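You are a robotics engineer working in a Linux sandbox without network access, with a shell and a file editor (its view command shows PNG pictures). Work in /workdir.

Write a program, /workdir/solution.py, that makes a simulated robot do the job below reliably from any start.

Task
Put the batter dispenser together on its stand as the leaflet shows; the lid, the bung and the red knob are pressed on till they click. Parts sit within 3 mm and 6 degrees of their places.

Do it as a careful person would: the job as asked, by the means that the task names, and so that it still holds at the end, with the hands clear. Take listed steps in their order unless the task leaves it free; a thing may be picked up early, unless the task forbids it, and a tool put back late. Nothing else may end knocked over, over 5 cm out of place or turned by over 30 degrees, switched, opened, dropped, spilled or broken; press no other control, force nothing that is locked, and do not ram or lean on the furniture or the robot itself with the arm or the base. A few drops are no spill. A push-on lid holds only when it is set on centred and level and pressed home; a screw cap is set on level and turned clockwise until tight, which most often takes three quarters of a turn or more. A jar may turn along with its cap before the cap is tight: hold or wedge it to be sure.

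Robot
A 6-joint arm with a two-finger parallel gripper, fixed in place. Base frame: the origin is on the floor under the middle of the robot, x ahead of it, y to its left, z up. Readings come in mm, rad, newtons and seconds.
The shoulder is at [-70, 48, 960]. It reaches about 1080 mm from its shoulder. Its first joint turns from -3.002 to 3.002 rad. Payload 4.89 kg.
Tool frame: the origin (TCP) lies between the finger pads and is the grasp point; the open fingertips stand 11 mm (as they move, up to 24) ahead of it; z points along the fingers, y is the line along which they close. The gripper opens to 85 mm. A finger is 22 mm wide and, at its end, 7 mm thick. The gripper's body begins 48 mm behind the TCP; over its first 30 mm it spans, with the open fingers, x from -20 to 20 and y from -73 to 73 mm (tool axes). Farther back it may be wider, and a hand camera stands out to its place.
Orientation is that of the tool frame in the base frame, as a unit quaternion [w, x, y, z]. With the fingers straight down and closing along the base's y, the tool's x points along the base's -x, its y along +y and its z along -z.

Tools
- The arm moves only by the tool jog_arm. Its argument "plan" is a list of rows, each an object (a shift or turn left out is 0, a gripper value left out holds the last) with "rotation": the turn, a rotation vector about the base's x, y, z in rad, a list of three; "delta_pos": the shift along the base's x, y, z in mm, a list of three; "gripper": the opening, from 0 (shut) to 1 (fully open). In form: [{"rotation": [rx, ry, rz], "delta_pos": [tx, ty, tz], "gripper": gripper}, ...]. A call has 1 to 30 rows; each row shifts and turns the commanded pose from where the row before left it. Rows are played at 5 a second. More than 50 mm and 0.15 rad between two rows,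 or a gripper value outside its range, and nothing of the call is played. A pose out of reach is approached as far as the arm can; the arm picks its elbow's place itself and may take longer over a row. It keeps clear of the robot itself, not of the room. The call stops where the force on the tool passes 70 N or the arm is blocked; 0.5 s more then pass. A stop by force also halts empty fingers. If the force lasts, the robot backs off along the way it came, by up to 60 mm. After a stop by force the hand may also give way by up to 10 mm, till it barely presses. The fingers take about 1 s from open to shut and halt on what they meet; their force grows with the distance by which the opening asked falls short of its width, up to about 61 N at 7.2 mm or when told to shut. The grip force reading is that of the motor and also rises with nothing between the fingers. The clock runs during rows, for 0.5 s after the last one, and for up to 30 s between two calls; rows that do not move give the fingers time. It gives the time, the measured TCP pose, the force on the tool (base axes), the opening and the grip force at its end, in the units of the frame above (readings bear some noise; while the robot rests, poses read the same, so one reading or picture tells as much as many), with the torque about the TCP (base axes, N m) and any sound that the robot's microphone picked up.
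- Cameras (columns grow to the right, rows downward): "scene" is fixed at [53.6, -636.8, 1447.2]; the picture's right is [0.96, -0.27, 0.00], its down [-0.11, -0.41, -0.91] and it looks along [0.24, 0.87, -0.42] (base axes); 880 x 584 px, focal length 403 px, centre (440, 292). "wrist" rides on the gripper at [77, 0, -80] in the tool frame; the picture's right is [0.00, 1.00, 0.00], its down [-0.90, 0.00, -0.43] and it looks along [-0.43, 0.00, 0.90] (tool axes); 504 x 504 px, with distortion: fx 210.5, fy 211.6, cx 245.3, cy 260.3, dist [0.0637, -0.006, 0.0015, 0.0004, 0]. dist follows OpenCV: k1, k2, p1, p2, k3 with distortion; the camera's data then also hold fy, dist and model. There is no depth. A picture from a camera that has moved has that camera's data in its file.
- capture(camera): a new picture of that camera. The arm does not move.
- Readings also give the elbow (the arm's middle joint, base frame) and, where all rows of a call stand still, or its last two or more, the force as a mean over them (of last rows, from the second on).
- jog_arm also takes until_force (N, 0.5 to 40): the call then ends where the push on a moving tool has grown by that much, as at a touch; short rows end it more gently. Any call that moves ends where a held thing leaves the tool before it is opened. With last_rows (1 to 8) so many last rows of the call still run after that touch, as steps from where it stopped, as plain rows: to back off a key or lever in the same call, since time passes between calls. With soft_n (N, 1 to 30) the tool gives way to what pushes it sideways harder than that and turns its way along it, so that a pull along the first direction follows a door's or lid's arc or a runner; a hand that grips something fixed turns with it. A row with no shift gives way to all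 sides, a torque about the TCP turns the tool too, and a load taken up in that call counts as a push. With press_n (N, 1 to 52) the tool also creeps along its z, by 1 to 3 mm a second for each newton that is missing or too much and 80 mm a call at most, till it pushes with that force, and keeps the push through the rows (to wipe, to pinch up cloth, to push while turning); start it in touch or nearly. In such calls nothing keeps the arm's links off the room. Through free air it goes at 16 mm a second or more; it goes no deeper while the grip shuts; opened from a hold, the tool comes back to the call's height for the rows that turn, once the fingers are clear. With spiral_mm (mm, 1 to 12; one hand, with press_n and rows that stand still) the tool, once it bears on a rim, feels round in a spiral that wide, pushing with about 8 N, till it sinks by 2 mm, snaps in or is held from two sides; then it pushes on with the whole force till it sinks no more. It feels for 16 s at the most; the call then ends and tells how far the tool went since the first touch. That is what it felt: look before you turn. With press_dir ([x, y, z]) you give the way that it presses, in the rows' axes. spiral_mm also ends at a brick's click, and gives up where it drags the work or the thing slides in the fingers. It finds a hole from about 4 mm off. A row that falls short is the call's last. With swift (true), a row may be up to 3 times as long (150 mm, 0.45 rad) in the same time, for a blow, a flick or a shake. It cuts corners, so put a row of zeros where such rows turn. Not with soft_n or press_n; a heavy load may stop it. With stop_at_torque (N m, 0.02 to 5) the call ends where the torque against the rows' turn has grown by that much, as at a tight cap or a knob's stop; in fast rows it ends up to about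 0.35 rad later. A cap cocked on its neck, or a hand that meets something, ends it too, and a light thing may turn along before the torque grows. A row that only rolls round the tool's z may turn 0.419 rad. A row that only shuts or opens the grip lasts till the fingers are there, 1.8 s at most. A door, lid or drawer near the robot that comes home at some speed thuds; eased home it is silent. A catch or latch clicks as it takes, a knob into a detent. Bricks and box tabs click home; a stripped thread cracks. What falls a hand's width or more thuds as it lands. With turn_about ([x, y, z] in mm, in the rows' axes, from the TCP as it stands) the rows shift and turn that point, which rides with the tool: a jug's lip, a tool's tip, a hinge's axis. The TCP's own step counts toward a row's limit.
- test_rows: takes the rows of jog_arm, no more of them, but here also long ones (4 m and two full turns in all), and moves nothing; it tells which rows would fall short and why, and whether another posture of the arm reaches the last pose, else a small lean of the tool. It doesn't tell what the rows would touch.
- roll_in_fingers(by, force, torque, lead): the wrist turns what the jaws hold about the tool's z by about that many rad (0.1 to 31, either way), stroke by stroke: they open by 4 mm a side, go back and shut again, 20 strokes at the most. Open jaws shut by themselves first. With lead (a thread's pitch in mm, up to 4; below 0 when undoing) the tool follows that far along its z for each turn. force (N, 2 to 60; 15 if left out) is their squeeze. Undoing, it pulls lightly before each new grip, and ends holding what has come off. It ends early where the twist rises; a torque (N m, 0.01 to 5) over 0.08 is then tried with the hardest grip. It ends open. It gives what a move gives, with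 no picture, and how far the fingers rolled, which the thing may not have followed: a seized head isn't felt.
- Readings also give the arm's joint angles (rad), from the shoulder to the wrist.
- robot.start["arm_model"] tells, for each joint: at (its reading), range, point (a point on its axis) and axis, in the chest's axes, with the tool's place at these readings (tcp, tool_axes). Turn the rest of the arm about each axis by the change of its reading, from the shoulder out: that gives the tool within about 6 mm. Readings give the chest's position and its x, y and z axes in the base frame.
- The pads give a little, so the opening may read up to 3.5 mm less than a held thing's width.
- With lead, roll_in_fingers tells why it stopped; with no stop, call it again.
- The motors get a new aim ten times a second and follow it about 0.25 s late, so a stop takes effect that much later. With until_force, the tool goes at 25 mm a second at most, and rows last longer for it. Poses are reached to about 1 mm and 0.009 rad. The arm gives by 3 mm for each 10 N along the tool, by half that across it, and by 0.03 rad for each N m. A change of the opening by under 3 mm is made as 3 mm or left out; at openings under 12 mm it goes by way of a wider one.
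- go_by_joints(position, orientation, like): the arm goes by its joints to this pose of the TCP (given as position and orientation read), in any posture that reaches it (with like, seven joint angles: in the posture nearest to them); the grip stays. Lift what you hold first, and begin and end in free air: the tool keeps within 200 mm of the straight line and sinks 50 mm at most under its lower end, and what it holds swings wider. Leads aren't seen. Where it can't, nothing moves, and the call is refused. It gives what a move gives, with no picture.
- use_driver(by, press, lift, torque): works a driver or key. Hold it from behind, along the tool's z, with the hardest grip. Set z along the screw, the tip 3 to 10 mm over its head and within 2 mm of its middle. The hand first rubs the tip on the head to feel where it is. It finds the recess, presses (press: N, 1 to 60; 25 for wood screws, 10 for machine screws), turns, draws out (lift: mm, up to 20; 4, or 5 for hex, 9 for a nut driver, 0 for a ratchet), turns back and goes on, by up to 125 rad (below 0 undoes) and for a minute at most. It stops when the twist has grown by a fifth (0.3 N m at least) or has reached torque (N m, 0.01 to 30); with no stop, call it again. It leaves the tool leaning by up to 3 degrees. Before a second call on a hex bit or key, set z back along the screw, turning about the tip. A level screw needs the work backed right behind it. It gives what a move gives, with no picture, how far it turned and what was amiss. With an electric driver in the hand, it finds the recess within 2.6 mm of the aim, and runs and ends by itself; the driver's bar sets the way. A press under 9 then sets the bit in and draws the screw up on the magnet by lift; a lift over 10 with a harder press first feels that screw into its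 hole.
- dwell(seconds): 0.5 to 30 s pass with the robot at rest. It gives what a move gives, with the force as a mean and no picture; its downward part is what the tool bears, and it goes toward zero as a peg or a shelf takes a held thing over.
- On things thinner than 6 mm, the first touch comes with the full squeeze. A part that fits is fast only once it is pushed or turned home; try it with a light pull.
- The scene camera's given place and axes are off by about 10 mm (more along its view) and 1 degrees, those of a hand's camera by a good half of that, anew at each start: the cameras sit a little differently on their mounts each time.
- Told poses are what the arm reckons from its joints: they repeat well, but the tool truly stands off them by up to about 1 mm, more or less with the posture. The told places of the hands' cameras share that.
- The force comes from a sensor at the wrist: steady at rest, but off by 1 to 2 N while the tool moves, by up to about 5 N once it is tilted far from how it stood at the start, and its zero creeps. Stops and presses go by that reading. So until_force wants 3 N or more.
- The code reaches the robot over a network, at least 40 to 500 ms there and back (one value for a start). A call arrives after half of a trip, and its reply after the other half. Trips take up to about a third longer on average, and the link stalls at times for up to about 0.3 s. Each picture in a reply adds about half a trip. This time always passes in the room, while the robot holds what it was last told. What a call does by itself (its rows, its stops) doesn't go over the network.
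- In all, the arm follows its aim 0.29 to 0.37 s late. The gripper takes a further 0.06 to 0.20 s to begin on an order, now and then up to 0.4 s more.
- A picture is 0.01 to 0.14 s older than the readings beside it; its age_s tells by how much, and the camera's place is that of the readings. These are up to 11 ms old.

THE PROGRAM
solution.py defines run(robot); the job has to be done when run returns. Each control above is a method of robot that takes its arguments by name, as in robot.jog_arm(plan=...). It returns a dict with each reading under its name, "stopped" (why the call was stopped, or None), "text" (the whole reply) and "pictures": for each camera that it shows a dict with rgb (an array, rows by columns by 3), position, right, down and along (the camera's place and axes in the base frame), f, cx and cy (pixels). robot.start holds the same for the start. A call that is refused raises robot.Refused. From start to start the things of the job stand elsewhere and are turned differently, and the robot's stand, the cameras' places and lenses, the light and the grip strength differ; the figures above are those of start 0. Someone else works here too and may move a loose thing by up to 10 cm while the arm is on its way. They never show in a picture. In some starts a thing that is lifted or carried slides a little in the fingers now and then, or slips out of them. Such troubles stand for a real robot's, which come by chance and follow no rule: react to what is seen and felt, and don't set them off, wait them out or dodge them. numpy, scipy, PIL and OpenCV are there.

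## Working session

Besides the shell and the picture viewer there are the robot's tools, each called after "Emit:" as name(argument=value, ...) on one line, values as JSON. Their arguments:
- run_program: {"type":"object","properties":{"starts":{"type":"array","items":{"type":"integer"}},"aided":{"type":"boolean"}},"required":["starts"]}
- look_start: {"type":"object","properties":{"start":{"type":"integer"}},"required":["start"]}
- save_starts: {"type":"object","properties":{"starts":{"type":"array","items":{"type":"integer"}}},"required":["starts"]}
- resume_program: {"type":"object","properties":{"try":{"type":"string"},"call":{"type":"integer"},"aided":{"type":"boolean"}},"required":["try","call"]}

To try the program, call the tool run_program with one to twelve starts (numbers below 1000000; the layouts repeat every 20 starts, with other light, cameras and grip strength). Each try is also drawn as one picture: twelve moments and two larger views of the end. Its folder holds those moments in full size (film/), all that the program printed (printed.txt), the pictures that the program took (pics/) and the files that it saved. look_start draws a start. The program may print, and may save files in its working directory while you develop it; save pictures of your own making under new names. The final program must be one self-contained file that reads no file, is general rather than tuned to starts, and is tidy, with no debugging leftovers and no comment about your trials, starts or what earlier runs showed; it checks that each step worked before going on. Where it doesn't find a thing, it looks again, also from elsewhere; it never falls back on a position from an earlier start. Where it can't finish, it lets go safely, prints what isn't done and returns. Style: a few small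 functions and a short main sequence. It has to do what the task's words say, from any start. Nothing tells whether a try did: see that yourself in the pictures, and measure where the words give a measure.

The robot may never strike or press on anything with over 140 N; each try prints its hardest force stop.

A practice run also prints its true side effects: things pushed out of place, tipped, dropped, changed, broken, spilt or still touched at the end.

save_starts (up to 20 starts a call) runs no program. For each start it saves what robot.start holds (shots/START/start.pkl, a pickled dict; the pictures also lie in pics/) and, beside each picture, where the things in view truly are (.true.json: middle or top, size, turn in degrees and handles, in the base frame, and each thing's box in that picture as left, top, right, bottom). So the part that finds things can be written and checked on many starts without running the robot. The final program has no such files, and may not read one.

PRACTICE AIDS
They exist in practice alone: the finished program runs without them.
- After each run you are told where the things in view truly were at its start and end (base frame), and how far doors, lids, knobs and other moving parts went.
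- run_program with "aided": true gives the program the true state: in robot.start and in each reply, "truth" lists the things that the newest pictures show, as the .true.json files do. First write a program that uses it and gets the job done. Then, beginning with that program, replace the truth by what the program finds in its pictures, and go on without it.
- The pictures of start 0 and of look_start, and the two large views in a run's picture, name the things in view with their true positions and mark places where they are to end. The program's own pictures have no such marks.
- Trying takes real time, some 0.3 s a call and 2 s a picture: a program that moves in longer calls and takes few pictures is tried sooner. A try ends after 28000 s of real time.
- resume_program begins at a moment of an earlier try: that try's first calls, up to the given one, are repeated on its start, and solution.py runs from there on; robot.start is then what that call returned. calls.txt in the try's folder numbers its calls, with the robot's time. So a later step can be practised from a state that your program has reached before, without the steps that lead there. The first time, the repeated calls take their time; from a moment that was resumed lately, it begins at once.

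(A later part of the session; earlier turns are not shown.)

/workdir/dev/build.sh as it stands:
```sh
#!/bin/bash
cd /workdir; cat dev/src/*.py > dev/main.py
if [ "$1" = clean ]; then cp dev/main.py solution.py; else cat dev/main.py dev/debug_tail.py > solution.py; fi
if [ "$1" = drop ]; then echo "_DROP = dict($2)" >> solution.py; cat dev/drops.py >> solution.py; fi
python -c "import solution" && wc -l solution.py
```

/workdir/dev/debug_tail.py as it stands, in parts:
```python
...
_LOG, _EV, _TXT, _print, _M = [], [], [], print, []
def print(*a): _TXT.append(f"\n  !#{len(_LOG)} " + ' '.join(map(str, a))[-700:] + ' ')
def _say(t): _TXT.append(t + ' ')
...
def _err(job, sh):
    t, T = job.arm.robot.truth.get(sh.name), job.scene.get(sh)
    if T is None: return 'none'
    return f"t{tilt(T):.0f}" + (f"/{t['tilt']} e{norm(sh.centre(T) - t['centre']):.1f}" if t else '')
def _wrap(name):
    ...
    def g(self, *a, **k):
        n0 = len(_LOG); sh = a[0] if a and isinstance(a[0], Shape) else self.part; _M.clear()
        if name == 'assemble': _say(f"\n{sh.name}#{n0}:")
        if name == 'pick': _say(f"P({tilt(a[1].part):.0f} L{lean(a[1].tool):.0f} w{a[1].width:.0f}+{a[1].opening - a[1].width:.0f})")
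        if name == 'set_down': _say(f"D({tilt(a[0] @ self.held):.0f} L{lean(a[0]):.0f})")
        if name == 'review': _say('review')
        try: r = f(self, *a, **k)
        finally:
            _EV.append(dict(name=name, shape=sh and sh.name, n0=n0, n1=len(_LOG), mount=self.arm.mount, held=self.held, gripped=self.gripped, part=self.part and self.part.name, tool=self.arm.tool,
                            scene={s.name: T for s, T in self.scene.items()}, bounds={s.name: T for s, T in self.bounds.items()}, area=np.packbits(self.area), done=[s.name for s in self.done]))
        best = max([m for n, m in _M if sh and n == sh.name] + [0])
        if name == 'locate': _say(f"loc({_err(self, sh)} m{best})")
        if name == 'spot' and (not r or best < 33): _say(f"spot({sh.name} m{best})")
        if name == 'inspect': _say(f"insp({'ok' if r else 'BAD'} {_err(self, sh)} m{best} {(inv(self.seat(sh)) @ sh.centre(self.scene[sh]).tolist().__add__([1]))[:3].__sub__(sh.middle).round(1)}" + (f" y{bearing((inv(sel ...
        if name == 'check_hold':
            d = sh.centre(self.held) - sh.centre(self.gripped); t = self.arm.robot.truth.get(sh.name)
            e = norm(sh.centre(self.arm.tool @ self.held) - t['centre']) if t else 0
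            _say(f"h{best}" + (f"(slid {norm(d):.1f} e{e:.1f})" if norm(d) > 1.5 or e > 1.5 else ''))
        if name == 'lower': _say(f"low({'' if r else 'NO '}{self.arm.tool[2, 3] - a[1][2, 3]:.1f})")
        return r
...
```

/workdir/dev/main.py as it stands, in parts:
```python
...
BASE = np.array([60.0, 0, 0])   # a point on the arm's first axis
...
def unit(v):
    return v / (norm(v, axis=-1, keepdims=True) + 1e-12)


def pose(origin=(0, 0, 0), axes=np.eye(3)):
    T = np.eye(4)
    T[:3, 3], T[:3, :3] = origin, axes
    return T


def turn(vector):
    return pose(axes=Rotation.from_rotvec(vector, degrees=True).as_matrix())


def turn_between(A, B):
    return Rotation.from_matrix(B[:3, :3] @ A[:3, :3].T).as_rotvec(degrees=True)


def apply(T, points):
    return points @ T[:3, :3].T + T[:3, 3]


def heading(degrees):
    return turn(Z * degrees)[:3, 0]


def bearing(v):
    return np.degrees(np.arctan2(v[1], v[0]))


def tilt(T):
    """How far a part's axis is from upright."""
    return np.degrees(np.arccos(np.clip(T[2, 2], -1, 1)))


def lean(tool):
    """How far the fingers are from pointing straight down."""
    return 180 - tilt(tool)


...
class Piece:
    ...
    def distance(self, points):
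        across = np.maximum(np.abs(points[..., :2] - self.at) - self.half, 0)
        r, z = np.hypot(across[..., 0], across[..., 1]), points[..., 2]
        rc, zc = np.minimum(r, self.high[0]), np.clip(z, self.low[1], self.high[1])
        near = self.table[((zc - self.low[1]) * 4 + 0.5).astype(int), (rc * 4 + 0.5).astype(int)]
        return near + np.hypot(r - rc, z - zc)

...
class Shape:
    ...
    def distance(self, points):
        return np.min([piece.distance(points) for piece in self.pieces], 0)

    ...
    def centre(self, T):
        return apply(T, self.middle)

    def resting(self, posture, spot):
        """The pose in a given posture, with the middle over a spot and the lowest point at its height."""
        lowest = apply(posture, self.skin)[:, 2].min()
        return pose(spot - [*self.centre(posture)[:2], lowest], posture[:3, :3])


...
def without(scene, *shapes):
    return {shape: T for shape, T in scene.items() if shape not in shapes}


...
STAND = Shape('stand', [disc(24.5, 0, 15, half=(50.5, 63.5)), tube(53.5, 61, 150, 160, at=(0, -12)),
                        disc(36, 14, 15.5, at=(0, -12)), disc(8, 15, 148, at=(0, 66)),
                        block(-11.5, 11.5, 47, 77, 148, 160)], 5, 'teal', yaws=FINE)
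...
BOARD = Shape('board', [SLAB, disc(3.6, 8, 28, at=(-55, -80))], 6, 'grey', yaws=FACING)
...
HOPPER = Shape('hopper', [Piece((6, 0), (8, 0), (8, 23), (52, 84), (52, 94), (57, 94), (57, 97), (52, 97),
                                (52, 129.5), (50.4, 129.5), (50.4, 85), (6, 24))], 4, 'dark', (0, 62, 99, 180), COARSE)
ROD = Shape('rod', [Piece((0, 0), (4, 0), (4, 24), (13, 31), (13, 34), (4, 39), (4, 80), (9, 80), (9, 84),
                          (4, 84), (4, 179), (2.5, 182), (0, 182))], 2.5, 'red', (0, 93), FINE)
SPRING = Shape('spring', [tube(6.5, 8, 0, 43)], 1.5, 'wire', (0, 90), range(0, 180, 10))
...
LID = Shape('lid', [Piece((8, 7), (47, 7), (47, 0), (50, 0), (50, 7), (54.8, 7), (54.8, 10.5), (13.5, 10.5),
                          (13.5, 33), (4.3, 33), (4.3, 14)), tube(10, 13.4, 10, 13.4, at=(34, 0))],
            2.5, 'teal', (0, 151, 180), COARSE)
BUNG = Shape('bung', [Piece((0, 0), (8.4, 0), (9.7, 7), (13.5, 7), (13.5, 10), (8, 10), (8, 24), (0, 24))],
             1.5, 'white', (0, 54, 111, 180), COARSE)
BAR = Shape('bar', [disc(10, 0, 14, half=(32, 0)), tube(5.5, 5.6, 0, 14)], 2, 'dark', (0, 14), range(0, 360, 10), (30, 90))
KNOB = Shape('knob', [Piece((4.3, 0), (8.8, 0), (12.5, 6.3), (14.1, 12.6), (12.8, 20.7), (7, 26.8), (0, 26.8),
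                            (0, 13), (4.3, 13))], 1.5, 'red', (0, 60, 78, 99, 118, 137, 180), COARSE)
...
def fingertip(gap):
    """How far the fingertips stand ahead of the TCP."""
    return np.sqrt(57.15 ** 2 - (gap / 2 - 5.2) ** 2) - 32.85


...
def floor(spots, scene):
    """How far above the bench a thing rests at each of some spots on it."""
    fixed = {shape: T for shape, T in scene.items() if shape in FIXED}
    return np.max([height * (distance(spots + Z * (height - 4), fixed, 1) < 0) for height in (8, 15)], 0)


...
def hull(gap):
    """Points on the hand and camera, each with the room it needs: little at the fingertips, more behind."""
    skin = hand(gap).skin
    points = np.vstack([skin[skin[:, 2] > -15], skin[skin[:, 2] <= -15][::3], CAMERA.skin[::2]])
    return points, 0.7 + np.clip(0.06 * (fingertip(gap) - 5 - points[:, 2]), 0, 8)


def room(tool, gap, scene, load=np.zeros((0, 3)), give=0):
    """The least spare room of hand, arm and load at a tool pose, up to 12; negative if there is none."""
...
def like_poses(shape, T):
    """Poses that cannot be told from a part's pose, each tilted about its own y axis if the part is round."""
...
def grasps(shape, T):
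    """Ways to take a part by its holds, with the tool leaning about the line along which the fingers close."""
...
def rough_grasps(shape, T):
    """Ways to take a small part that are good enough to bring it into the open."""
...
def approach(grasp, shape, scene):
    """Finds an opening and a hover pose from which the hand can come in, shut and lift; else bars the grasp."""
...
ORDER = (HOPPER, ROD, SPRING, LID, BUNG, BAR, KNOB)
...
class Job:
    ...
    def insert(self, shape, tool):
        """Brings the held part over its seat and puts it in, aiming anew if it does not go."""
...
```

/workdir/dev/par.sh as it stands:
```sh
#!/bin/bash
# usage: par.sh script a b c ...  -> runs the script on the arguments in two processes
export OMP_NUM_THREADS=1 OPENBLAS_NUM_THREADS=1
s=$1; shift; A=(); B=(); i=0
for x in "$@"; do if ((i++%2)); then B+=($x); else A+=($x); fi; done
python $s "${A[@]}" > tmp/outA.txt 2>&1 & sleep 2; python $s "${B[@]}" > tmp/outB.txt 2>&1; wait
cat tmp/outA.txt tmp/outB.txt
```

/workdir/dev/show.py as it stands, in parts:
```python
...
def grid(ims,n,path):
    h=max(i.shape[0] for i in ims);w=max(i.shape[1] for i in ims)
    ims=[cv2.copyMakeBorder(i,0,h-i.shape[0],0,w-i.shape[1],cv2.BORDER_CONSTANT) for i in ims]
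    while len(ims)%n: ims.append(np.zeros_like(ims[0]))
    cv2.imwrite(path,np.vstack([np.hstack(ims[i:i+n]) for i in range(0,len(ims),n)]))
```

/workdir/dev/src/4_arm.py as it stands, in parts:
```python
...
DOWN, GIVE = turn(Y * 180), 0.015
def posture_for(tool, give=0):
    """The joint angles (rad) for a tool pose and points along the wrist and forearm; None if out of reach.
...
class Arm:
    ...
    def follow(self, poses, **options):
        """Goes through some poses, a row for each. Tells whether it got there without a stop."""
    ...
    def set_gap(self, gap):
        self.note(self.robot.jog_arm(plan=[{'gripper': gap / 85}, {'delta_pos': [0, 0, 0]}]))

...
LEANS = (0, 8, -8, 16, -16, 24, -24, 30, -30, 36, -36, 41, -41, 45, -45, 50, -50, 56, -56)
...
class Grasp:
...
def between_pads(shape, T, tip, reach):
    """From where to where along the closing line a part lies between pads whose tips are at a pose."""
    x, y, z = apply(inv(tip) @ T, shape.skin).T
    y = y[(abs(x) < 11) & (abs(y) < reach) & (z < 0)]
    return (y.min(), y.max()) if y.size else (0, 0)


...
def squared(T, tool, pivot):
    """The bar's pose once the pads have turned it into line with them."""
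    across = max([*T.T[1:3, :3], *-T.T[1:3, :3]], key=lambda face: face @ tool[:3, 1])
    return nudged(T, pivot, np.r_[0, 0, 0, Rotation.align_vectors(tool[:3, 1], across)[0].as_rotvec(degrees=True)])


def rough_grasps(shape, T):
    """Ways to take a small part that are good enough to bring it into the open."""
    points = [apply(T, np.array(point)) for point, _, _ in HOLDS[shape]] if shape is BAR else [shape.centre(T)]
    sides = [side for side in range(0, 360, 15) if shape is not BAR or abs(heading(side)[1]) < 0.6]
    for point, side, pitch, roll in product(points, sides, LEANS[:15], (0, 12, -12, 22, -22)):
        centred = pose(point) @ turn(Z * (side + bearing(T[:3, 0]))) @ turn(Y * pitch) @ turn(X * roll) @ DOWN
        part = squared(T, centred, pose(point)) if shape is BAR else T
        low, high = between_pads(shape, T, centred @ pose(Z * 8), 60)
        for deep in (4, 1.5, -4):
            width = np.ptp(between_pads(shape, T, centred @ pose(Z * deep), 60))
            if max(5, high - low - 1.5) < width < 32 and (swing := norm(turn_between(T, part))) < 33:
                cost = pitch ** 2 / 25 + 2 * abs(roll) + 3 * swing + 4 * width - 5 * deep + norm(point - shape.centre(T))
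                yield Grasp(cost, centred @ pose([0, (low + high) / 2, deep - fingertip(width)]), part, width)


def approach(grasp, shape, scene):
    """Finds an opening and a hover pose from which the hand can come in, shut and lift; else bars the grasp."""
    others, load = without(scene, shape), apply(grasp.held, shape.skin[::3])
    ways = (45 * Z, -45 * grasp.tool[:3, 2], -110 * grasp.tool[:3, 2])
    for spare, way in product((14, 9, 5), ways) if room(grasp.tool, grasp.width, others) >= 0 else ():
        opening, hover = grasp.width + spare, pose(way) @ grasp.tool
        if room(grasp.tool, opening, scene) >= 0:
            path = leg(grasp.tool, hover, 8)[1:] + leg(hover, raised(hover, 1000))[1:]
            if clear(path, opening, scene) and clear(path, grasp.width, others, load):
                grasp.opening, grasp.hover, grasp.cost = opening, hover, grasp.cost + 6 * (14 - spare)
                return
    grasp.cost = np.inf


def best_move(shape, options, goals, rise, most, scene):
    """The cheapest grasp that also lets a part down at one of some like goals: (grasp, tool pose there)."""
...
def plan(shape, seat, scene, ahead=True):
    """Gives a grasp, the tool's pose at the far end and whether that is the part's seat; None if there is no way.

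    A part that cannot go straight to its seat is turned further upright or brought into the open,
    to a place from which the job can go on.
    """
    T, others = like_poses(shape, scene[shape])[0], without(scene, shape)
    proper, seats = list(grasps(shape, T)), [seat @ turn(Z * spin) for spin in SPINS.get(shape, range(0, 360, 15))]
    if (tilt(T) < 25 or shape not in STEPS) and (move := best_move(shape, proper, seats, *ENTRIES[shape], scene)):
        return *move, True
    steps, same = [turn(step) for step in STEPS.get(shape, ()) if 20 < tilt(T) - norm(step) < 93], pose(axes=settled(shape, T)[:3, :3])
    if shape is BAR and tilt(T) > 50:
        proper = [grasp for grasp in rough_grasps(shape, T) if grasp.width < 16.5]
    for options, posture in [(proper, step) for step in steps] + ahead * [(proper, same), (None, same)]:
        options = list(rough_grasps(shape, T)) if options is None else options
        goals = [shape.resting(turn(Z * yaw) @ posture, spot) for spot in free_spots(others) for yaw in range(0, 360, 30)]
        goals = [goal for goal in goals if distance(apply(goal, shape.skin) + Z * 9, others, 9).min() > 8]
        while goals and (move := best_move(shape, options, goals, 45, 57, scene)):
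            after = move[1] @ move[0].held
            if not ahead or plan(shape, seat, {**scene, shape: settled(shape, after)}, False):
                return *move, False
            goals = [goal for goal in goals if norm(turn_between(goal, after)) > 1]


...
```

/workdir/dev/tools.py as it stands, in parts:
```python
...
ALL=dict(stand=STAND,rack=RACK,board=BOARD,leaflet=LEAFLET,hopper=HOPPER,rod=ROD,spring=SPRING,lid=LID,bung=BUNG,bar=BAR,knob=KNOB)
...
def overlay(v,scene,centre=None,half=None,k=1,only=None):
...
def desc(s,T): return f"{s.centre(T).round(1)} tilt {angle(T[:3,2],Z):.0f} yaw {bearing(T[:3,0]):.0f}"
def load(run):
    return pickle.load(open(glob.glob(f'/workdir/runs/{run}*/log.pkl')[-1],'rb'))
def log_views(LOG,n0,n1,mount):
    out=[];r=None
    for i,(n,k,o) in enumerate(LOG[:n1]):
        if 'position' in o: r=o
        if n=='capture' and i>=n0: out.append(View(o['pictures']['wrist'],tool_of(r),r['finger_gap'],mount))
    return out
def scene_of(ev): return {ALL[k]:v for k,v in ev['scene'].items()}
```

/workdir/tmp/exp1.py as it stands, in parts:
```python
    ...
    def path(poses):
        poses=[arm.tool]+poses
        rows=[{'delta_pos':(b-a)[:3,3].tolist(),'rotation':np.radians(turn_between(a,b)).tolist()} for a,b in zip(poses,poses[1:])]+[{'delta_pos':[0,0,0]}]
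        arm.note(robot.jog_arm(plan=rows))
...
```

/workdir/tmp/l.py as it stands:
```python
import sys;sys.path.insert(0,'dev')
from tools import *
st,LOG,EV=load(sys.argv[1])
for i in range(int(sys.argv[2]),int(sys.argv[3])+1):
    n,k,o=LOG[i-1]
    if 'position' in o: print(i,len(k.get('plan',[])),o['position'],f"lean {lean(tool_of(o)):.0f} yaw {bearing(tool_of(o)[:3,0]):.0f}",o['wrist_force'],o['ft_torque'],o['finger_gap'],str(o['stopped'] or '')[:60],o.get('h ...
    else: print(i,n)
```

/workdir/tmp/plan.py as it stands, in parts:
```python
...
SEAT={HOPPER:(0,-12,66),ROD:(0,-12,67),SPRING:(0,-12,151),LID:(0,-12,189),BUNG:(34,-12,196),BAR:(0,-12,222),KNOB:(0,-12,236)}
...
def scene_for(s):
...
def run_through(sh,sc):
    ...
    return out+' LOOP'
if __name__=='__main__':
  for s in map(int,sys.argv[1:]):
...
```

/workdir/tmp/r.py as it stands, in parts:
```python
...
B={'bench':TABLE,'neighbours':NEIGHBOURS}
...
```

Emit:
run_program(starts=[90,88,93,100,102,107], aided=true)

```text
start 90: the program ran to its end; ended at 1209 s after 445 calls; force stops 0; side effects: none; picture: runs/023_start90/film.png
truly, at the start (base frame, mm): dispenser stand middle [429.0, 625.0, 815.0], turned -41.0 degrees; batter hopper middle [151.0, 748.0, 808.0], turned 168.0 degrees; valve rod middle [261.0, 679.0, 834.0], turned -43.0 degrees; valve spring middle [625.0, 561.0, 764.0], turned -60.0 degrees; lifting bar middle [264.0, 897.0, 750.0], turned -139.0 degrees; hopper lid middle [669.0, 373.0, 758.0], turned 104.0 degrees; filler bung middle [515.0, 380.0, 755.0], turned 171.0 degrees; red rod knob middle [513.0, 578.0, 749.0], turned 92.0 degrees; grey prep board middle [573.0, 431.0, 749.0], turned -45.0 degrees
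truly, at the end (base frame, mm): dispenser stand middle [429.0, 625.0, 815.0], turned -41.0 degrees; batter hopper middle [422.0, 616.0, 866.0], turned -4.0 degrees; lifting bar middle [422.0, 617.0, 964.0], turned -41.0 degrees; hopper lid middle [422.0, 616.0, 941.0], turned -42.0 degrees; filler bung middle [448.0, 594.0, 943.0], turned -126.0 degrees; red rod knob middle [422.0, 617.0, 985.0], turned -126.0 degrees; leaflet middle [644.0, 783.0, 868.0], turned -41.0 degrees; grey prep board middle [275.0, 768.0, 789.0], turned -43.0 degrees; grey prep board middle [573.0, 431.0, 749.0], turned -45.0 degrees
!#445 The dispenser is put together.

start 88: the program ran to its end; ended at 626 s after 224 calls; force stops 0; side effects: none; picture: runs/023_start88/film.png
truly, at the start (base frame, mm): dispenser stand middle [475.0, 577.0, 815.0], turned -52.0 degrees; batter hopper middle [322.0, 753.0, 814.0], turned -45.0 degrees; valve rod middle [272.0, 626.0, 834.0], turned -45.0 degrees; valve spring middle [579.0, 345.0, 764.0], turned -92.0 degrees; lifting bar middle [347.0, 618.0, 746.0], turned -135.0 degrees; hopper lid middle [725.0, 384.0, 759.0], turned -167.0 degrees; filler bung middle [611.0, 274.0, 755.0], turned 143.0 degrees; red rod knob middle [549.0, 299.0, 756.0], turned -172.0 degrees; grey prep board middle [624.0, 407.0, 749.0], turned -50.0 degrees
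truly, at the end (base frame, mm): dispenser stand middle [475.0, 577.0, 815.0], turned -52.0 degrees; batter hopper middle [466.0, 570.0, 866.0], turned -141.0 degrees; valve rod middle [466.0, 570.0, 893.0], turned -118.0 degrees; valve spring middle [543.0, 516.0, 743.0], turned -70.0 degrees; lifting bar middle [347.0, 618.0, 746.0], turned -135.0 degrees; hopper lid middle [725.0, 384.0, 759.0], turned -167.0 degrees; filler bung middle [611.0, 274.0, 755.0], turned 143.0 degrees; red rod knob middle [549.0, 299.0, 756.0], turned -172.0 degrees; grey prep board middle [624.0, 407.0, 749.0], turned -50.0 degrees; leaflet middle [701.0, 814.0, 868.0], turned -47.0 degrees
!#224 Not in place: spring, lid, bung, bar, knob

start 93: the program ran to its end; ended at 794 s after 315 calls; force stops 0; side effects: none; picture: runs/023_start93/film.png
truly, at the start (base frame, mm): dispenser stand middle [499.0, 621.0, 815.0], turned -46.0 degrees; batter hopper middle [348.0, 782.0, 814.0], turned -41.0 degrees; valve rod middle [307.0, 652.0, 834.0], turned -41.0 degrees; valve spring middle [538.0, 465.0, 764.0], turned -54.0 degrees; lifting bar middle [249.0, 683.0, 750.0], turned 14.0 degrees; hopper lid middle [725.0, 442.0, 759.0], turned -51.0 degrees; filler bung middle [579.0, 386.0, 755.0], turned -49.0 degrees; red rod knob middle [714.0, 277.0, 749.0], turned -178.0 degrees
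truly, at the end (base frame, mm): dispenser stand middle [499.0, 621.0, 815.0], turned -46.0 degrees; batter hopper middle [491.0, 614.0, 866.0], turned -7.0 degrees; lifting bar middle [491.0, 614.0, 964.0], turned 134.0 degrees; hopper lid middle [491.0, 614.0, 941.0], turned -46.0 degrees; filler bung middle [514.0, 589.0, 943.0], turned 11.0 degrees; red rod knob middle [491.0, 614.0, 985.0], turned -47.0 degrees; leaflet middle [658.0, 827.0, 868.0], turned -41.0 degrees; grey prep board middle [320.0, 744.0, 789.0], turned -41.0 degrees; grey prep board middle [641.0, 441.0, 749.0], turned -43.0 degrees
!#315 The dispenser is put together.

start 100: the program ran to its end; ended at 887 s after 361 calls; force stops 0; side effects: none; picture: runs/023_start100/film.png
truly, at the start (base frame, mm): dispenser stand middle [633.0, 533.0, 815.0], turned -40.0 degrees; batter hopper middle [269.0, 617.0, 800.0], turned 134.0 degrees; valve rod middle [414.0, 556.0, 834.0], turned -46.0 degrees; valve spring middle [626.0, 321.0, 764.0], turned 150.0 degrees; lifting bar middle [377.0, 539.0, 750.0], turned -48.0 degrees; hopper lid middle [853.0, 331.0, 759.0], turned -180.0 degrees; filler bung middle [736.0, 489.0, 747.0], turned -132.0 degrees; red rod knob middle [709.0, 404.0, 756.0], turned -162.0 degrees; grey prep board middle [434.0, 644.0, 789.0], turned -46.0 degrees
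truly, at the end (base frame, mm): dispenser stand middle [633.0, 533.0, 815.0], turned -40.0 degrees; batter hopper middle [626.0, 524.0, 866.0], turned 112.0 degrees; lifting bar middle [626.0, 524.0, 964.0], turned 141.0 degrees; hopper lid middle [626.0, 524.0, 941.0], turned -40.0 degrees; filler bung middle [652.0, 503.0, 943.0], turned -162.0 degrees; red rod knob middle [627.0, 525.0, 985.0], turned -127.0 degrees; leaflet middle [822.0, 721.0, 868.0], turned -32.0 degrees; grey prep board middle [434.0, 644.0, 789.0], turned -46.0 degrees; grey prep board middle [759.0, 343.0, 749.0], turned -51.0 degrees
!#361 The dispenser is put together.

start 102: the program ran to its end; ended at 1108 s after 417 calls; force stops 0; side effects: none; picture: runs/023_start102/film.png
truly, at the start (base frame, mm): dispenser stand middle [447.0, 551.0, 815.0], turned -45.0 degrees; batter hopper middle [245.0, 710.0, 814.0], turned -30.0 degrees; valve rod middle [230.0, 574.0, 834.0], turned -30.0 degrees; valve spring middle [534.0, 185.0, 743.0], turned 152.0 degrees; lifting bar middle [148.0, 592.0, 750.0], turned 27.0 degrees; hopper lid middle [647.0, 380.0, 759.0], turned 116.0 degrees; filler bung middle [497.0, 387.0, 755.0], turned -89.0 degrees; red rod knob middle [522.0, 500.0, 749.0], turned 133.0 degrees; grey prep board middle [224.0, 664.0, 789.0], turned -30.0 degrees
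truly, at the end (base frame, mm): dispenser stand middle [447.0, 551.0, 815.0], turned -45.0 degrees; batter hopper middle [438.0, 544.0, 866.0], turned -97.0 degrees; lifting bar middle [438.0, 544.0, 964.0], turned -45.0 degrees; hopper lid middle [438.0, 544.0, 941.0], turned -46.0 degrees; filler bung middle [462.0, 520.0, 943.0], turned -90.0 degrees; red rod knob middle [438.0, 544.0, 985.0], turned -35.0 degrees; leaflet middle [686.0, 726.0, 868.0], turned -35.0 degrees; grey prep board middle [225.0, 665.0, 789.0], turned -30.0 degrees; grey prep board middle [573.0, 358.0, 749.0], turned -46.0 degrees
!#417 The dispenser is put together.

start 107: the program ran to its end; ended at 794 s after 317 calls; force stops 0; side effects: none; picture: runs/023_start107/film.png
truly, at the start (base frame, mm): dispenser stand middle [591.0, 522.0, 815.0], turned -47.0 degrees; batter hopper middle [440.0, 704.0, 814.0], turned -51.0 degrees; valve rod middle [378.0, 582.0, 834.0], turned -51.0 degrees; valve spring middle [679.0, 223.0, 764.0], turned -121.0 degrees; lifting bar middle [247.0, 670.0, 750.0], turned -58.0 degrees; hopper lid middle [754.0, 425.0, 759.0], turned -90.0 degrees; filler bung middle [585.0, 351.0, 755.0], turned 99.0 degrees; red rod knob middle [853.0, 251.0, 749.0], turned -108.0 degrees
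truly, at the end (base frame, mm): dispenser stand middle [591.0, 522.0, 815.0], turned -47.0 degrees; batter hopper middle [582.0, 515.0, 866.0], turned 102.0 degrees; lifting bar middle [583.0, 515.0, 964.0], turned 133.0 degrees; hopper lid middle [582.0, 515.0, 941.0], turned -47.0 degrees; filler bung middle [605.0, 490.0, 943.0], turned 83.0 degrees; red rod knob middle [583.0, 515.0, 985.0], turned -38.0 degrees; grey prep board middle [714.0, 361.0, 749.0], turned -45.0 degrees; grey prep board middle [405.0, 668.0, 789.0], turned -51.0 degrees; leaflet middle [754.0, 795.0, 868.0], turned -58.0 degrees
!#317 The dispenser is put together.
```

```bash
cd /workdir && cat > dev/d.sh <<'E'
#!/bin/bash
# only the lines of dbg.txt that are out of the ordinary
for d in /workdir/runs/$1*; do echo "== ${d##*/} $(grep -o 't=[0-9.]* cpu=.*' $d/dbg.txt)"; grep -E '!#|D\(|NO|BAD|spot|slid [3-9]|slid [0-9][0-9]|thud|stopped|review' $d/dbg.txt | grep -v 'put together' | sed 's/stopped in row [0-9]*: the held thing left the tool; th[^>)]*/LEFT/g; s/insp(ok[^)]*)/ok/g' | cut -c1-${2:-420}; done
E
chmod +x dev/d.sh; dev/d.sh 023
```

```text
== 023_start100 t=887.3 cpu=103 
bung#170: loc(t110/111 e0.6 m73) P(110 L8 w27+14) h0 D(110 L8) h0 loc(t111/111 e0.7 m68) P(111 L30 w27+14) h0 D(53 L27) h0 loc(t53/53 e0.4 m70) P(53 L24 w16+14) h0 D(0 L29) h0 loc(t0/0 e0.6 m72) P(0 L0 w16+14) h0 h0 <snap> low(-1.2) ok 
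== 023_start102 t=1107.9 cpu=122 
spring#89: loc(t90/90 e1.4 m76) P(90 L45 w16+14) h0 D(0 L45) h0 loc(t0/180 e1.3 m77) P(0 L8 w16+14) h0 h0 low(0.0) ok 
bar#233: loc(t0/0 e0.6 m71) P(0 L0 w20+14) h62 <#255 LEFT> 
  !#255 the arm stopped on its way (LEFT) review loc(t0/0 e1.0 m74) P(0 L0 w20+14) h54 h54 low(0.3) ok 
knob#307: loc(t135/137 e1.2 m62) P(135 L19 w28+14) h0 D(136 L19) h0 loc(t137/137 e0.7 m65) P(137 L30 w28+14) h0 D(78 L29) h0 loc(t75/78 e0.6 m62) P(75 L36 w28+14) h0 D(0 L39) h0(slid 0.0 e1.9) loc(t0/0 e1.0 m75) P(0 L0 w28+14) h0 h0 <snap> low(-1.1) ok 
== 023_start107 t=794.2 cpu=100 
hopper#21: loc(t1/0 e1.5 m59) P(1 L1 w3+14) h67(slid 3.4 e0.8) h66(slid 8.0 e1.9) low(-0.8) ok 
knob#250: loc(t72/78 e1.9 m65) P(72 L36 w28+14) h0 D(0 L36) h0 loc(t0/0 e1.2 m71) P(0 L0 w28+14) h0 h0 <snap> low(0.2) ok 
== 023_start88 t=626.0 cpu=92 
spring#89: loc(t0/0 e0.5 m83) P(0 L0 w16+14) h0 <thud> <#109 LEFT> 
  !#109 the arm stopped on its way (LEFT) review loc(t90/90 e1.9 m70) 
  !#135 no way to take the spring review loc(t90/90 e1.7 m70) 
  !#157 no way to take the spring review loc(t90/90 e1.3 m70) 
  !#178 no way to take the spring review loc(t90/90 e1.5 m70) 
  !#200 no way to take the spring review loc(t90/90 e1.2 m70) 
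  !#222 no way to take the spring 
  !#224 the spring could not be put in 
  !#224 Not in place: spring, lid, bung, bar, knob t=626.0 cpu=92 
== 023_start90 t=1209.1 cpu=139 
rod#55: loc(t0/0 e0.2 m56) P(0 L0 w8+14) h67 h71(slid 4.9 e2.2) low(2.5) ok 
lid#125: loc(t8/8 e1.1 m69) P(8 L2 w27+14) h59 <#148 LEFT> 
  !#148 the arm stopped on its way (LEFT) review loc(t0/0 e1.3 m65) P(0 L0 w27+14) h62(slid 0.2 e1.5) h58 <snap> low(0.5) ok 
bar#249: loc(t1/0 e0.9 m80) P(21 L27 w24+5) h67(slid 2.7 e0.8) D(2 L16) h78(slid 1.8 e1.0) loc(t0/0 e0.5 m83) P(0 L0 w20+14) h57(slid 0.5 e1.5) <#303 LEFT> 
  !#303 the arm stopped on its way (LEFT) review loc(t0/0 e0.7 m79) P(0 L0 w20+14) h58 h51 low(0.6) ok 
knob#352: loc(t179/180 e0.2 m72) P(179 L41 w28+14) h0 D(99 L41) h0 loc(t100/99 e1.0 m75) P(100 L41 w28+14) h0 D(15 L44) h0 loc(t0/0 e1.0 m77) P(0 L0 w28+14) h0 h0 <snap> low(0.4) ok 
== 023_start93 t=793.8 cpu=104 
spot(stand m28) 
knob#249: loc(t98/99 e0.6 m57) P(98 L41 w28+14) h0 D(15 L42) h0 loc(t0/0 e1.2 m72) P(0 L0 w28+14) h0 h0 <snap> low(0.5) ok 
```

```bash
cd /workdir && cat > tmp/b2.py <<'E'
import sys;sys.path.insert(0,'tmp')
from plan import *
from r import B
st,LOG,EV=load(sys.argv[1]);sh=ALL[sys.argv[2]]
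e=[e for e in EV if e['name']=='locate' and e['shape']==sh.name][-1];sc={**scene_of(e),**{B[k]:v for k,v in e['bounds'].items()}}
T=like_poses(sh,sc[sh])[0];S=inv(sc[STAND])
print(desc(sh,T),'stand frame',desc(sh,S@T),'axis',(S@T)[:3,2].round(2),'board frame',desc(sh,inv(sc[BOARD])@T))
for name,opts in(('proper',list(grasps(sh,T))),('rough',list(rough_grasps(sh,T)))):
    rs=np.array([room(g.tool,g.width,without(sc,sh)) for g in opts]);print(name,len(opts),np.sort(rs)[::-1][:8].round(1))
    for i in np.argsort(-rs)[:4]:
        g=opts[i];pts,needs=hull(round(g.width));P=apply(g.tool,pts)
        print('  ',f"L{lean(g.tool):.0f} w{g.width:.0f}",{s.name:round((distance(P,{s:t},22)-needs).min(),1) for s,t in sc.items() if (distance(P,{s:t},22)-needs).min()<3})
V=log_views(LOG,e['n0'],e['n1'],e['mount'])[-4:]
grid([overlay(v,sc and scene_of(e),sh.centre(T),100,1.5,[sh]) for v in V],4,'tmp/o.png')
E
python tmp/b2.py 023_start88 spring; python tmp/l.py 023_start88 105 110
```

```text
[542.1 516.7 743.2] tilt 90 yaw 18 stand frame [88.7 15.1  7.6] tilt 90 yaw 63 axis [0.33 0.94 0.  ] board frame [-137.4    7.6    7.8] tilt 90 yaw 50
proper 1584 [-0.4 -1.7 -1.7 -1.7 -1.7 -1.7 -1.7 -1.7]
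   L15 w16 {'stand': np.float64(-0.3), 'spring': np.float64(-0.7), 'bench': np.float64(-0.4)}
   L28 w16 {'stand': np.float64(0.3), 'spring': np.float64(-0.7), 'bench': np.float64(-1.7)}
   L28 w16 {'stand': np.float64(0.3), 'spring': np.float64(-0.7), 'bench': np.float64(-1.7)}
   L28 w16 {'stand': np.float64(0.2), 'spring': np.float64(-0.7), 'bench': np.float64(-1.7)}
rough 988 [ 0.1 -1.  -1.4 -1.7 -1.7 -1.7 -1.7 -1.7]
   L37 w16 {'stand': np.float64(1.0), 'spring': np.float64(-1.2), 'bench': np.float64(0.1)}
   L41 w16 {'stand': np.float64(1.2), 'spring': np.float64(-1.0), 'bench': np.float64(-1.0)}
   L46 w16 {'stand': np.float64(-0.0), 'spring': np.float64(-0.7), 'bench': np.float64(-1.4)}
   L49 w16 {'stand': np.float64(-1.3), 'board': np.float64(2.8), 'spring': np.float64(-1.0), 'bench': np.float64(-1.7)}
105 2 [578.5, 345.1, 798.8] lean 0 yaw -1 [-0.7, 0.4, 0.6] [-0.06, -0.1, 0.0] 15.6  
106 6 [579.6, 345.3, 843.0] lean 0 yaw -2 [-0.4, 0.0, -0.4] [0.0, -0.05, -0.02] 15.6  
107 10 [537.1, 429.6, 842.5] lean 0 yaw -55 [-0.3, -0.1, -0.3] [0.02, -0.04, 0.01] 15.6  
108 8 [537.7, 429.6, 1080.1] lean 0 yaw -55 [-0.4, 0.9, -1.2] [-0.12, -0.04, -0.02] 15.6  
109 16 [506.7, 492.5, 1080.2] lean 0 yaw -93 [0.0, 0.2, -0.1] [-0.01, -0.01, 0.02] 0.0 stopped in row 7: the held thing left the tool; the commande thud
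110 9 [314.2, 662.6, 1060.2] lean 0 yaw -51 [0.3, -0.3, 0.4] [0.05, 0.04, 0.0] 0.0  
```

View /workdir/tmp/o.png

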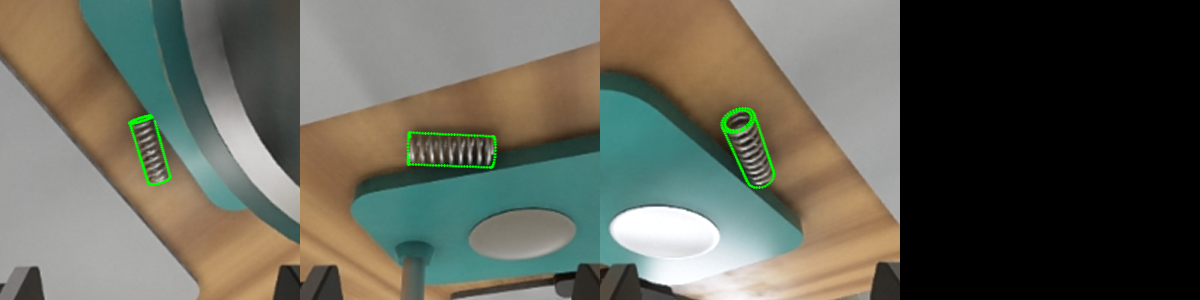

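```bash
cd /workdir && cat > tmp/drop.py <<'E'
import sys;sys.path.insert(0,'tmp')
from plan import *
POS={HOPPER:[Y*62.5],ROD:[Y*93.4],SPRING:[Y*90],BUNG:[Y*180,Y*111,Y*111,Y*54],BAR:[X*90,X*180,X*0],KNOB:[Y*180,Y*137,Y*99,Y*78,Y*60],LID:[Y*0]}
def case(sh,k):
    rng=np.random.default_rng([k,ORDER.index(sh)]);s=k%20;sc=scene_for(s)
    for o in ORDER[:ORDER.index(sh)]: sc[o]=sc[STAND]@pose(SEAT[o])
    a=sh.centre(sc.pop(sh));b=apply(sc[STAND],np.array([0,-12,0]))
    def at(p):
        p=np.r_[p[:2],sc[STAND][2,3]];p[2]+=floor(p[None]*[1,1,0]+Z*735,sc)[0];return sh.resting(R,p)
    free=lambda T: distance(apply(T,sh.skin)+Z*1.5,sc,5).min()>0.3
    while 1:
        R=turn(Z*rng.uniform(0,360))@turn(POS[sh][k%len(POS[sh])])
        p=b+unit((a-b)*[1,1,0])*rng.uniform(65,170)+rng.normal(0,35,3)
        if free(T:=at(p)): break
    d=heading(rng.uniform(0,360))
    for _ in range(int(rng.exponential(90 if sh in(SPRING,BUNG,KNOB) else 30))):
        T2=at(p+d)
        if T2[2,3]>T[2,3]+1 or not free(T2):
            break
        p,T=p+d,T2
    sc[sh]=T;return sc
if __name__=='__main__':
  for arg in sys.argv[1:]:
    name,*ks=arg.split(':');sh=ALL[name];ok=0;fails=[];tmax=0;ks=list(map(int,ks)) or range(24)
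    for k in ks:
        sc=case(sh,k);T=sc[sh];t0=time.time();o=run_through(sh,sc);tmax=max(tmax,time.time()-t0)
        if 'NONE' in o or 'LOOP' in o or len(ks)<24: fails.append(f"{k}: st{sh.centre(inv(sc[STAND])@T).round()} ax{bearing((inv(sc[STAND])@T)[:3,0 if sh is BAR else 2]):.0f} t{tilt(T):.0f} d{norm((T[:3,3]-BASE)[:2]):.0f}{o}")
        ok+=not('NONE' in o or 'LOOP' in o)
    print(name,ok,'/',len(ks),f'tmax {tmax:.0f}',*fails,sep='\n   ' if fails else ' ',flush=True)
E
timeout 570 dev/par.sh tmp/drop.py spring bung knob bar 2>&1 | cut -c1-200
```

```text
spring
   18
   /
   24
   tmax 4
   2: st[113. -55.   8.] ax-105 t90 d629 NONE(4s)
   9: st[ 84. -25.   8.] ax-91 t90 d697 NONE(2s)
   11: st[24. 62. 23.] ax93 t90 d643 NONE(2s)
   12: st[-45.  51.  23.] ax-154 t90 d868 NONE(2s)
   14: st[85. 54.  8.] ax-82 t90 d714 NONE(2s)
   19: st[21. 44. 23.] ax137 t90 d856 NONE(2s)
knob 24 / 24 tmax 9
bung
   23
   /
   24
   tmax 16
   12: st[-35.  70.  27.] ax135 t180 d880 NONE(12s)
bar
   22
   /
   24
   tmax 17
   5: st[-44. -37.  22.] ax-46 t0 d675 NONE(10s)
   17: st[-34.  -6.  22.] ax-97 t0 d667 NONE(7s)
```

```bash
cd /workdir && python - <<'E'
p='dev/src/4_arm.py';s=open(p).read()
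old=s[s.index("def rough_grasps"):s.index("def approach")]
new='''def rough_grasps(shape, T):
    """Ways to take a small part that are good enough to bring it into the open."""
    spots = {BAR: np.outer((0, 14, -14, 26, -26), X), SPRING: np.outer((0, 14, -14), Z)}.get(shape, np.zeros((1, 3)))
    sides = [side for side in range(0, 360, 15) if shape is not BAR or abs(heading(side)[1]) < 0.6]
    upright = turn(Z * bearing(T[:3, 0 if shape is BAR else 2]))
    for spot, side, pitch, roll in product(spots, sides, (*LEANS, 63, -63, 70, -70), (0, 12, -12, 22, -22)):
        pivot = pose(apply(T, shape.middle + spot))
        centred = pivot @ upright @ turn(Z * side) @ turn(Y * pitch) @ turn(X * roll) @ DOWN
        whole = np.ptp(between_pads(shape, T, centred @ pose(Z * 8), 60))
        end_on = shape is SPRING and not spot.any() and abs(centred[:3, 1] @ T[:3, 2]) > 0.97
        if (whole < 33 or end_on) and posture_for(centred):
            part = squared(T, centred, pivot) if shape is BAR else T
            for aside, deep in product((0,) if shape is BAR else (0, 7, -7), (4, 1.5, -4)):
                low, high = between_pads(shape, T, centred @ pose([aside, 0, deep]), 60)
                if high - low > whole - 1.5 and (swing := norm(turn_between(T, part))) < 33:
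                    cost = pitch ** 2 / 25 + 2 * abs(roll) + 3 * swing + 4 * whole + 5 * (abs(aside) - deep) + norm(spot)
                    yield Grasp(cost, centred @ pose([aside, (low + high) / 2, deep - fingertip(whole)]), part, whole)


'''
s=s.replace(old,new)
s=s.replace("best_move(shape, options, goals, 45, 57, scene)","best_move(shape, options, goals, 45, 75, scene)")
open(p,'w').write(s)
E
timeout 570 dev/par.sh tmp/drop.py spring:2:9:11:12:14:19 bung:12 bar:5:17 2>&1 | cut -c1-200; python tmp/b2.py 023_start88 spring | tail -5
```

```text
spring
   5
   /
   6
   tmax 12
   2: st[113. -55.   8.] ax-105 t90 d629 [90>90 L14/14 w31+14 c158 11s] [90>0 L36/54 w16+14 c71 1s]
   9: st[ 84. -25.   8.] ax-91 t90 d697 [90>90 L16/16 w43+14 c210 7s] [90>0 L36/54 w16+14 c71 1s]
   11: st[24. 62. 23.] ax93 t90 d643 [90>90 L30/30 w16+9 c198 9s] [90>0 L36/54 w16+14 c71 0s]
   12: st[-45.  51.  23.] ax-154 t90 d868 NONE(8s)
   14: st[85. 54.  8.] ax-82 t90 d714 [90>90 L8/8 w43+14 c190 7s] [90>0 L36/54 w16+14 c71 1s]
   19: st[21. 44. 23.] ax137 t90 d856 [90>90 L49/49 w16+14 c259 7s] [90>0 L36/54 w16+14 c71 1s]
bar
   0
   /
   2
   tmax 9
   5: st[-44. -37.  22.] ax-46 t0 d675 NONE(9s)
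   17: st[-34.  -6.  22.] ax-97 t0 d667 NONE(7s)
bung
   0
   /
   1
   tmax 21
   12: st[-35.  70.  27.] ax135 t180 d880 NONE(21s)
rough 11495 [3.  3.  2.9 2.6 2.6 2.4 2.3 2.3]
   L46 w16 {'spring': np.float64(-0.4)}
   L49 w16 {'spring': np.float64(-0.7)}
   L56 w43 {'stand': np.float64(2.9), 'spring': np.float64(-0.7)}
   L57 w45 {'stand': np.float64(2.9), 'spring': np.float64(-0.2), 'bench': np.float64(2.6)}
```

```bash
cd /workdir && cat > tmp/b3.py <<'E'
import sys;sys.path.insert(0,'tmp')
from drop import *
for arg in sys.argv[1:]:
    name,k=arg.split(':');sh=ALL[name];sc=case(sh,int(k));T=like_poses(sh,sc[sh])[0];others=without(sc,sh)
    opts=list(rough_grasps(sh,T));rs=np.array([room(g.tool,g.width,others) for g in opts]);print(arg,len(opts),(rs>=0).sum())
    for i in np.argsort(-rs)[:3]:
        g=opts[i];pts,needs=hull(round(g.width));P=apply(g.tool,pts);sp={s:distance(P,{s:t},22)-needs for s,t in others.items()}
        approach(g,sh,sc)
        print('  ',f"L{lean(g.tool):.0f} w{g.width:.0f} r{rs[i]:.1f} c{g.cost:.0f} z{(inv(sc[STAND])@g.tool)[:3,2].round(1)}",{s.name:(round(v.min(),1),pts[v.argmin()].round().tolist()) for s,v in sp.items() if v.min()<3},'links',distance(posture_for(g.tool)[1],sc,75).min().round())
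E
dev/par.sh tmp/b3.py bar:5 bar:17 spring:12 bung:12 2>&1 | sed 's/np.float64//g' | cut -c1-220
```

```text
bar:5 6362 3
   L45 w20 r1.3 cinf z[-0.5  0.5 -0.7] {'stand': ((1.3), [11.0, 17.0, 24.0])} links 75.0
   L50 w20 r0.3 cinf z[-0.5  0.6 -0.6] {'stand': ((0.3), [11.0, 14.0, 24.0])} links 75.0
   L50 w20 r0.1 cinf z[-0.5  0.6 -0.6] {'stand': ((0.1), [11.0, -17.0, 24.0])} links 75.0
spring:12 9937 0
   L70 w21 r-3.6 cinf z[-0.9 -0.1 -0.3] {'stand': ((-3.6), [-52.0, -16.0, -80.0]), 'bench': ((2.4), [-57.0, 16.0, -80.0])} links 75.0
   L70 w20 r-3.6 cinf z[-0.9 -0.2 -0.3] {'stand': ((-3.6), [-52.0, -16.0, -80.0]), 'hopper': ((2.8), [101.0, -20.0, -78.0])} links 75.0
   L64 w21 r-3.8 cinf z[-0.9 -0.1 -0.4] {'stand': ((-3.8), [87.0, -20.0, -78.0])} links 75.0
bar:17 4558 2
   L45 w20 r1.3 cinf z[ 0.1  0.7 -0.7] {'stand': ((1.3), [11.0, 14.0, 24.0])} links 75.0
   L50 w20 r0.3 cinf z[ 0.1  0.8 -0.6] {'stand': ((0.3), [11.0, 14.0, 24.0])} links 75.0
   L50 w20 r-0.2 cinf z[ 0.1  0.8 -0.6] {'stand': ((-0.2), [11.0, -14.0, 24.0])} links 75.0
bung:12 11143 4
   L65 w27 r1.6 cinf z[-0.9  0.1 -0.4] {'stand': ((1.6), [-11.0, 14.0, -10.0])} links 75.0
   L65 w27 r0.3 cinf z[-0.9  0.1 -0.4] {'stand': ((0.3), [-11.0, 20.0, 24.0])} links 75.0
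   L56 w27 r0.1 cinf z[-0.8  0.  -0.6] {'stand': ((0.1), [8.0, 13.0, -14.0]), 'bench': ((2.0), [101.0, -8.0, -78.0])} links 75.0
```

```bash
cd /workdir && sed -i 's/for aside, deep in product((0,) if shape is BAR else (0, 7, -7), (4, 1.5, -4)):/for aside, deep in product((0, 7, -7), (4, 1.5, -4)):/' dev/src/4_arm.py && cat > dev/drops.py <<'E'

# ---- practice: let parts fall on purpose (_DROP: expected number of drops per part)
_init = Job.__init__
def _i(self, robot):
    _init(self, robot); rng = np.random.default_rng(int(robot.start['pictures']['wrist']['rgb'].sum()))
    left = {s: int(_DROP.get(s.name, 0) + rng.random()) for s in ORDER}; follow = self.arm.follow; arm = self.arm; st = dict(d=None)
    def f(poses, **o):
        if not self.part: st['d'] = None
        elif left[self.part] > 0:
            if st['d'] is None: st['d'] = rng.uniform(100, 520) + 300 * (self.part is HOPPER) * (len(poses) == 17)
            steps = np.cumsum([norm((b - a)[:3, 3]) for a, b in zip([arm.tool, *poses], poses)])
            if steps[-1] > st['d'] and (k := int(np.argmax(steps > st['d'])) + 1) < 26:
                left[self.part] -= 1; ps = poses[:k + 2]; st['d'] = None
                rows = [{'delta_pos': (b - a)[:3, 3].tolist(), 'rotation': np.radians(turn_between(a, b)).tolist()} for a, b in zip([arm.tool, *ps], ps)]
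                rows[max(0, len(rows) - 3)]['gripper'] = min(1, (arm.gap + 20) / 85)
                robot.jog_arm(plan=rows + [{'delta_pos': [0, 0, 0]}] * 2); arm.set_gap(0); arm.stopped = 'INDUCED'
                _say(f"<drop {(inv(self.scene[STAND]) @ arm.tool)[:3, 3].round().astype(int).tolist()}>")
                return False
            st['d'] -= steps[-1]
        return follow(poses, **o)
    arm.follow = f
Job.__init__ = _i
E
python - <<'E'
p='/workdir/dev/debug_tail.py';s=open(p).read()
s=s.replace("""        if name == 'locate': _say(f"loc({_err(self, sh)} m{best})")""","""        if name == 'locate': _say(f"loc({_err(self, sh)} m{best}" + (f" @{sh.centre(inv(self.scene[STAND]) @ self.scene[sh]).round().astype(int).tolist()})".replace(', ', ',') if sh in self.scene and 'review ' in _TXT[-3:] else ')'))""")
s=s.replace("""            _say(f"h{best}" + (""","""            if best: _say(f"h{best}" + (""")
open(p,'w').write(s)
E
timeout 500 dev/par.sh tmp/drop.py bar:5 bar:17 rod hopper lid 2>&1 | cut -c1-200;  dev/build.sh drop "hopper=0.5,rod=0.7,spring=1,lid=0.7,bung=1,bar=1,knob=1"
```

```text
bar
   1
   /
   1
   tmax 27
   5: st[-44. -37.  22.] ax-46 t0 d675 [7>0 L57/56 w24+14 c333 27s]
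rod
   23
   /
   24
   tmax 23
   23: st[62. 30. 24.] ax162 t93 d796 NONE(6s)
lid 24 / 24 tmax 2
bar
   1
   /
   1
   tmax 22
   17: st[-34.  -6.  22.] ax-97 t0 d667 [0>0 L63/63 w24+14 c342 22s]
hopper
   13
   /
   24
   tmax 45
   3: st[74. 13. 52.] ax-90 t63 d703 NONE(5s)
   5: st[-66. -50.  52.] ax6 t63 d677 NONE(21s)
   6: st[ 58. -16.  52.] ax-107 t62 d667 NONE(8s)
   9: st[-30.  25.  52.] ax-39 t63 d773 NONE(45s)
   11: st[-13. -83.  52.] ax176 t63 d622 NONE(22s)
   13: st[-130.   25.   45.] ax-2 t63 d843 NONE(11s)
   14: st[-142.   59.   45.] ax-41 t63 d767 NONE(15s)
   15: st[-56. -14.  52.] ax78 t63 d727 NONE(5s)
   18: st[ -1. -87.  52.] ax-170 t63 d705 NONE(8s)
   19: st[-56. -39.  52.] ax64 t63 d747 NONE(8s)
   23: st[71. -1. 52.] ax-131 t62 d742 NONE(5s)
1303 solution.py
```

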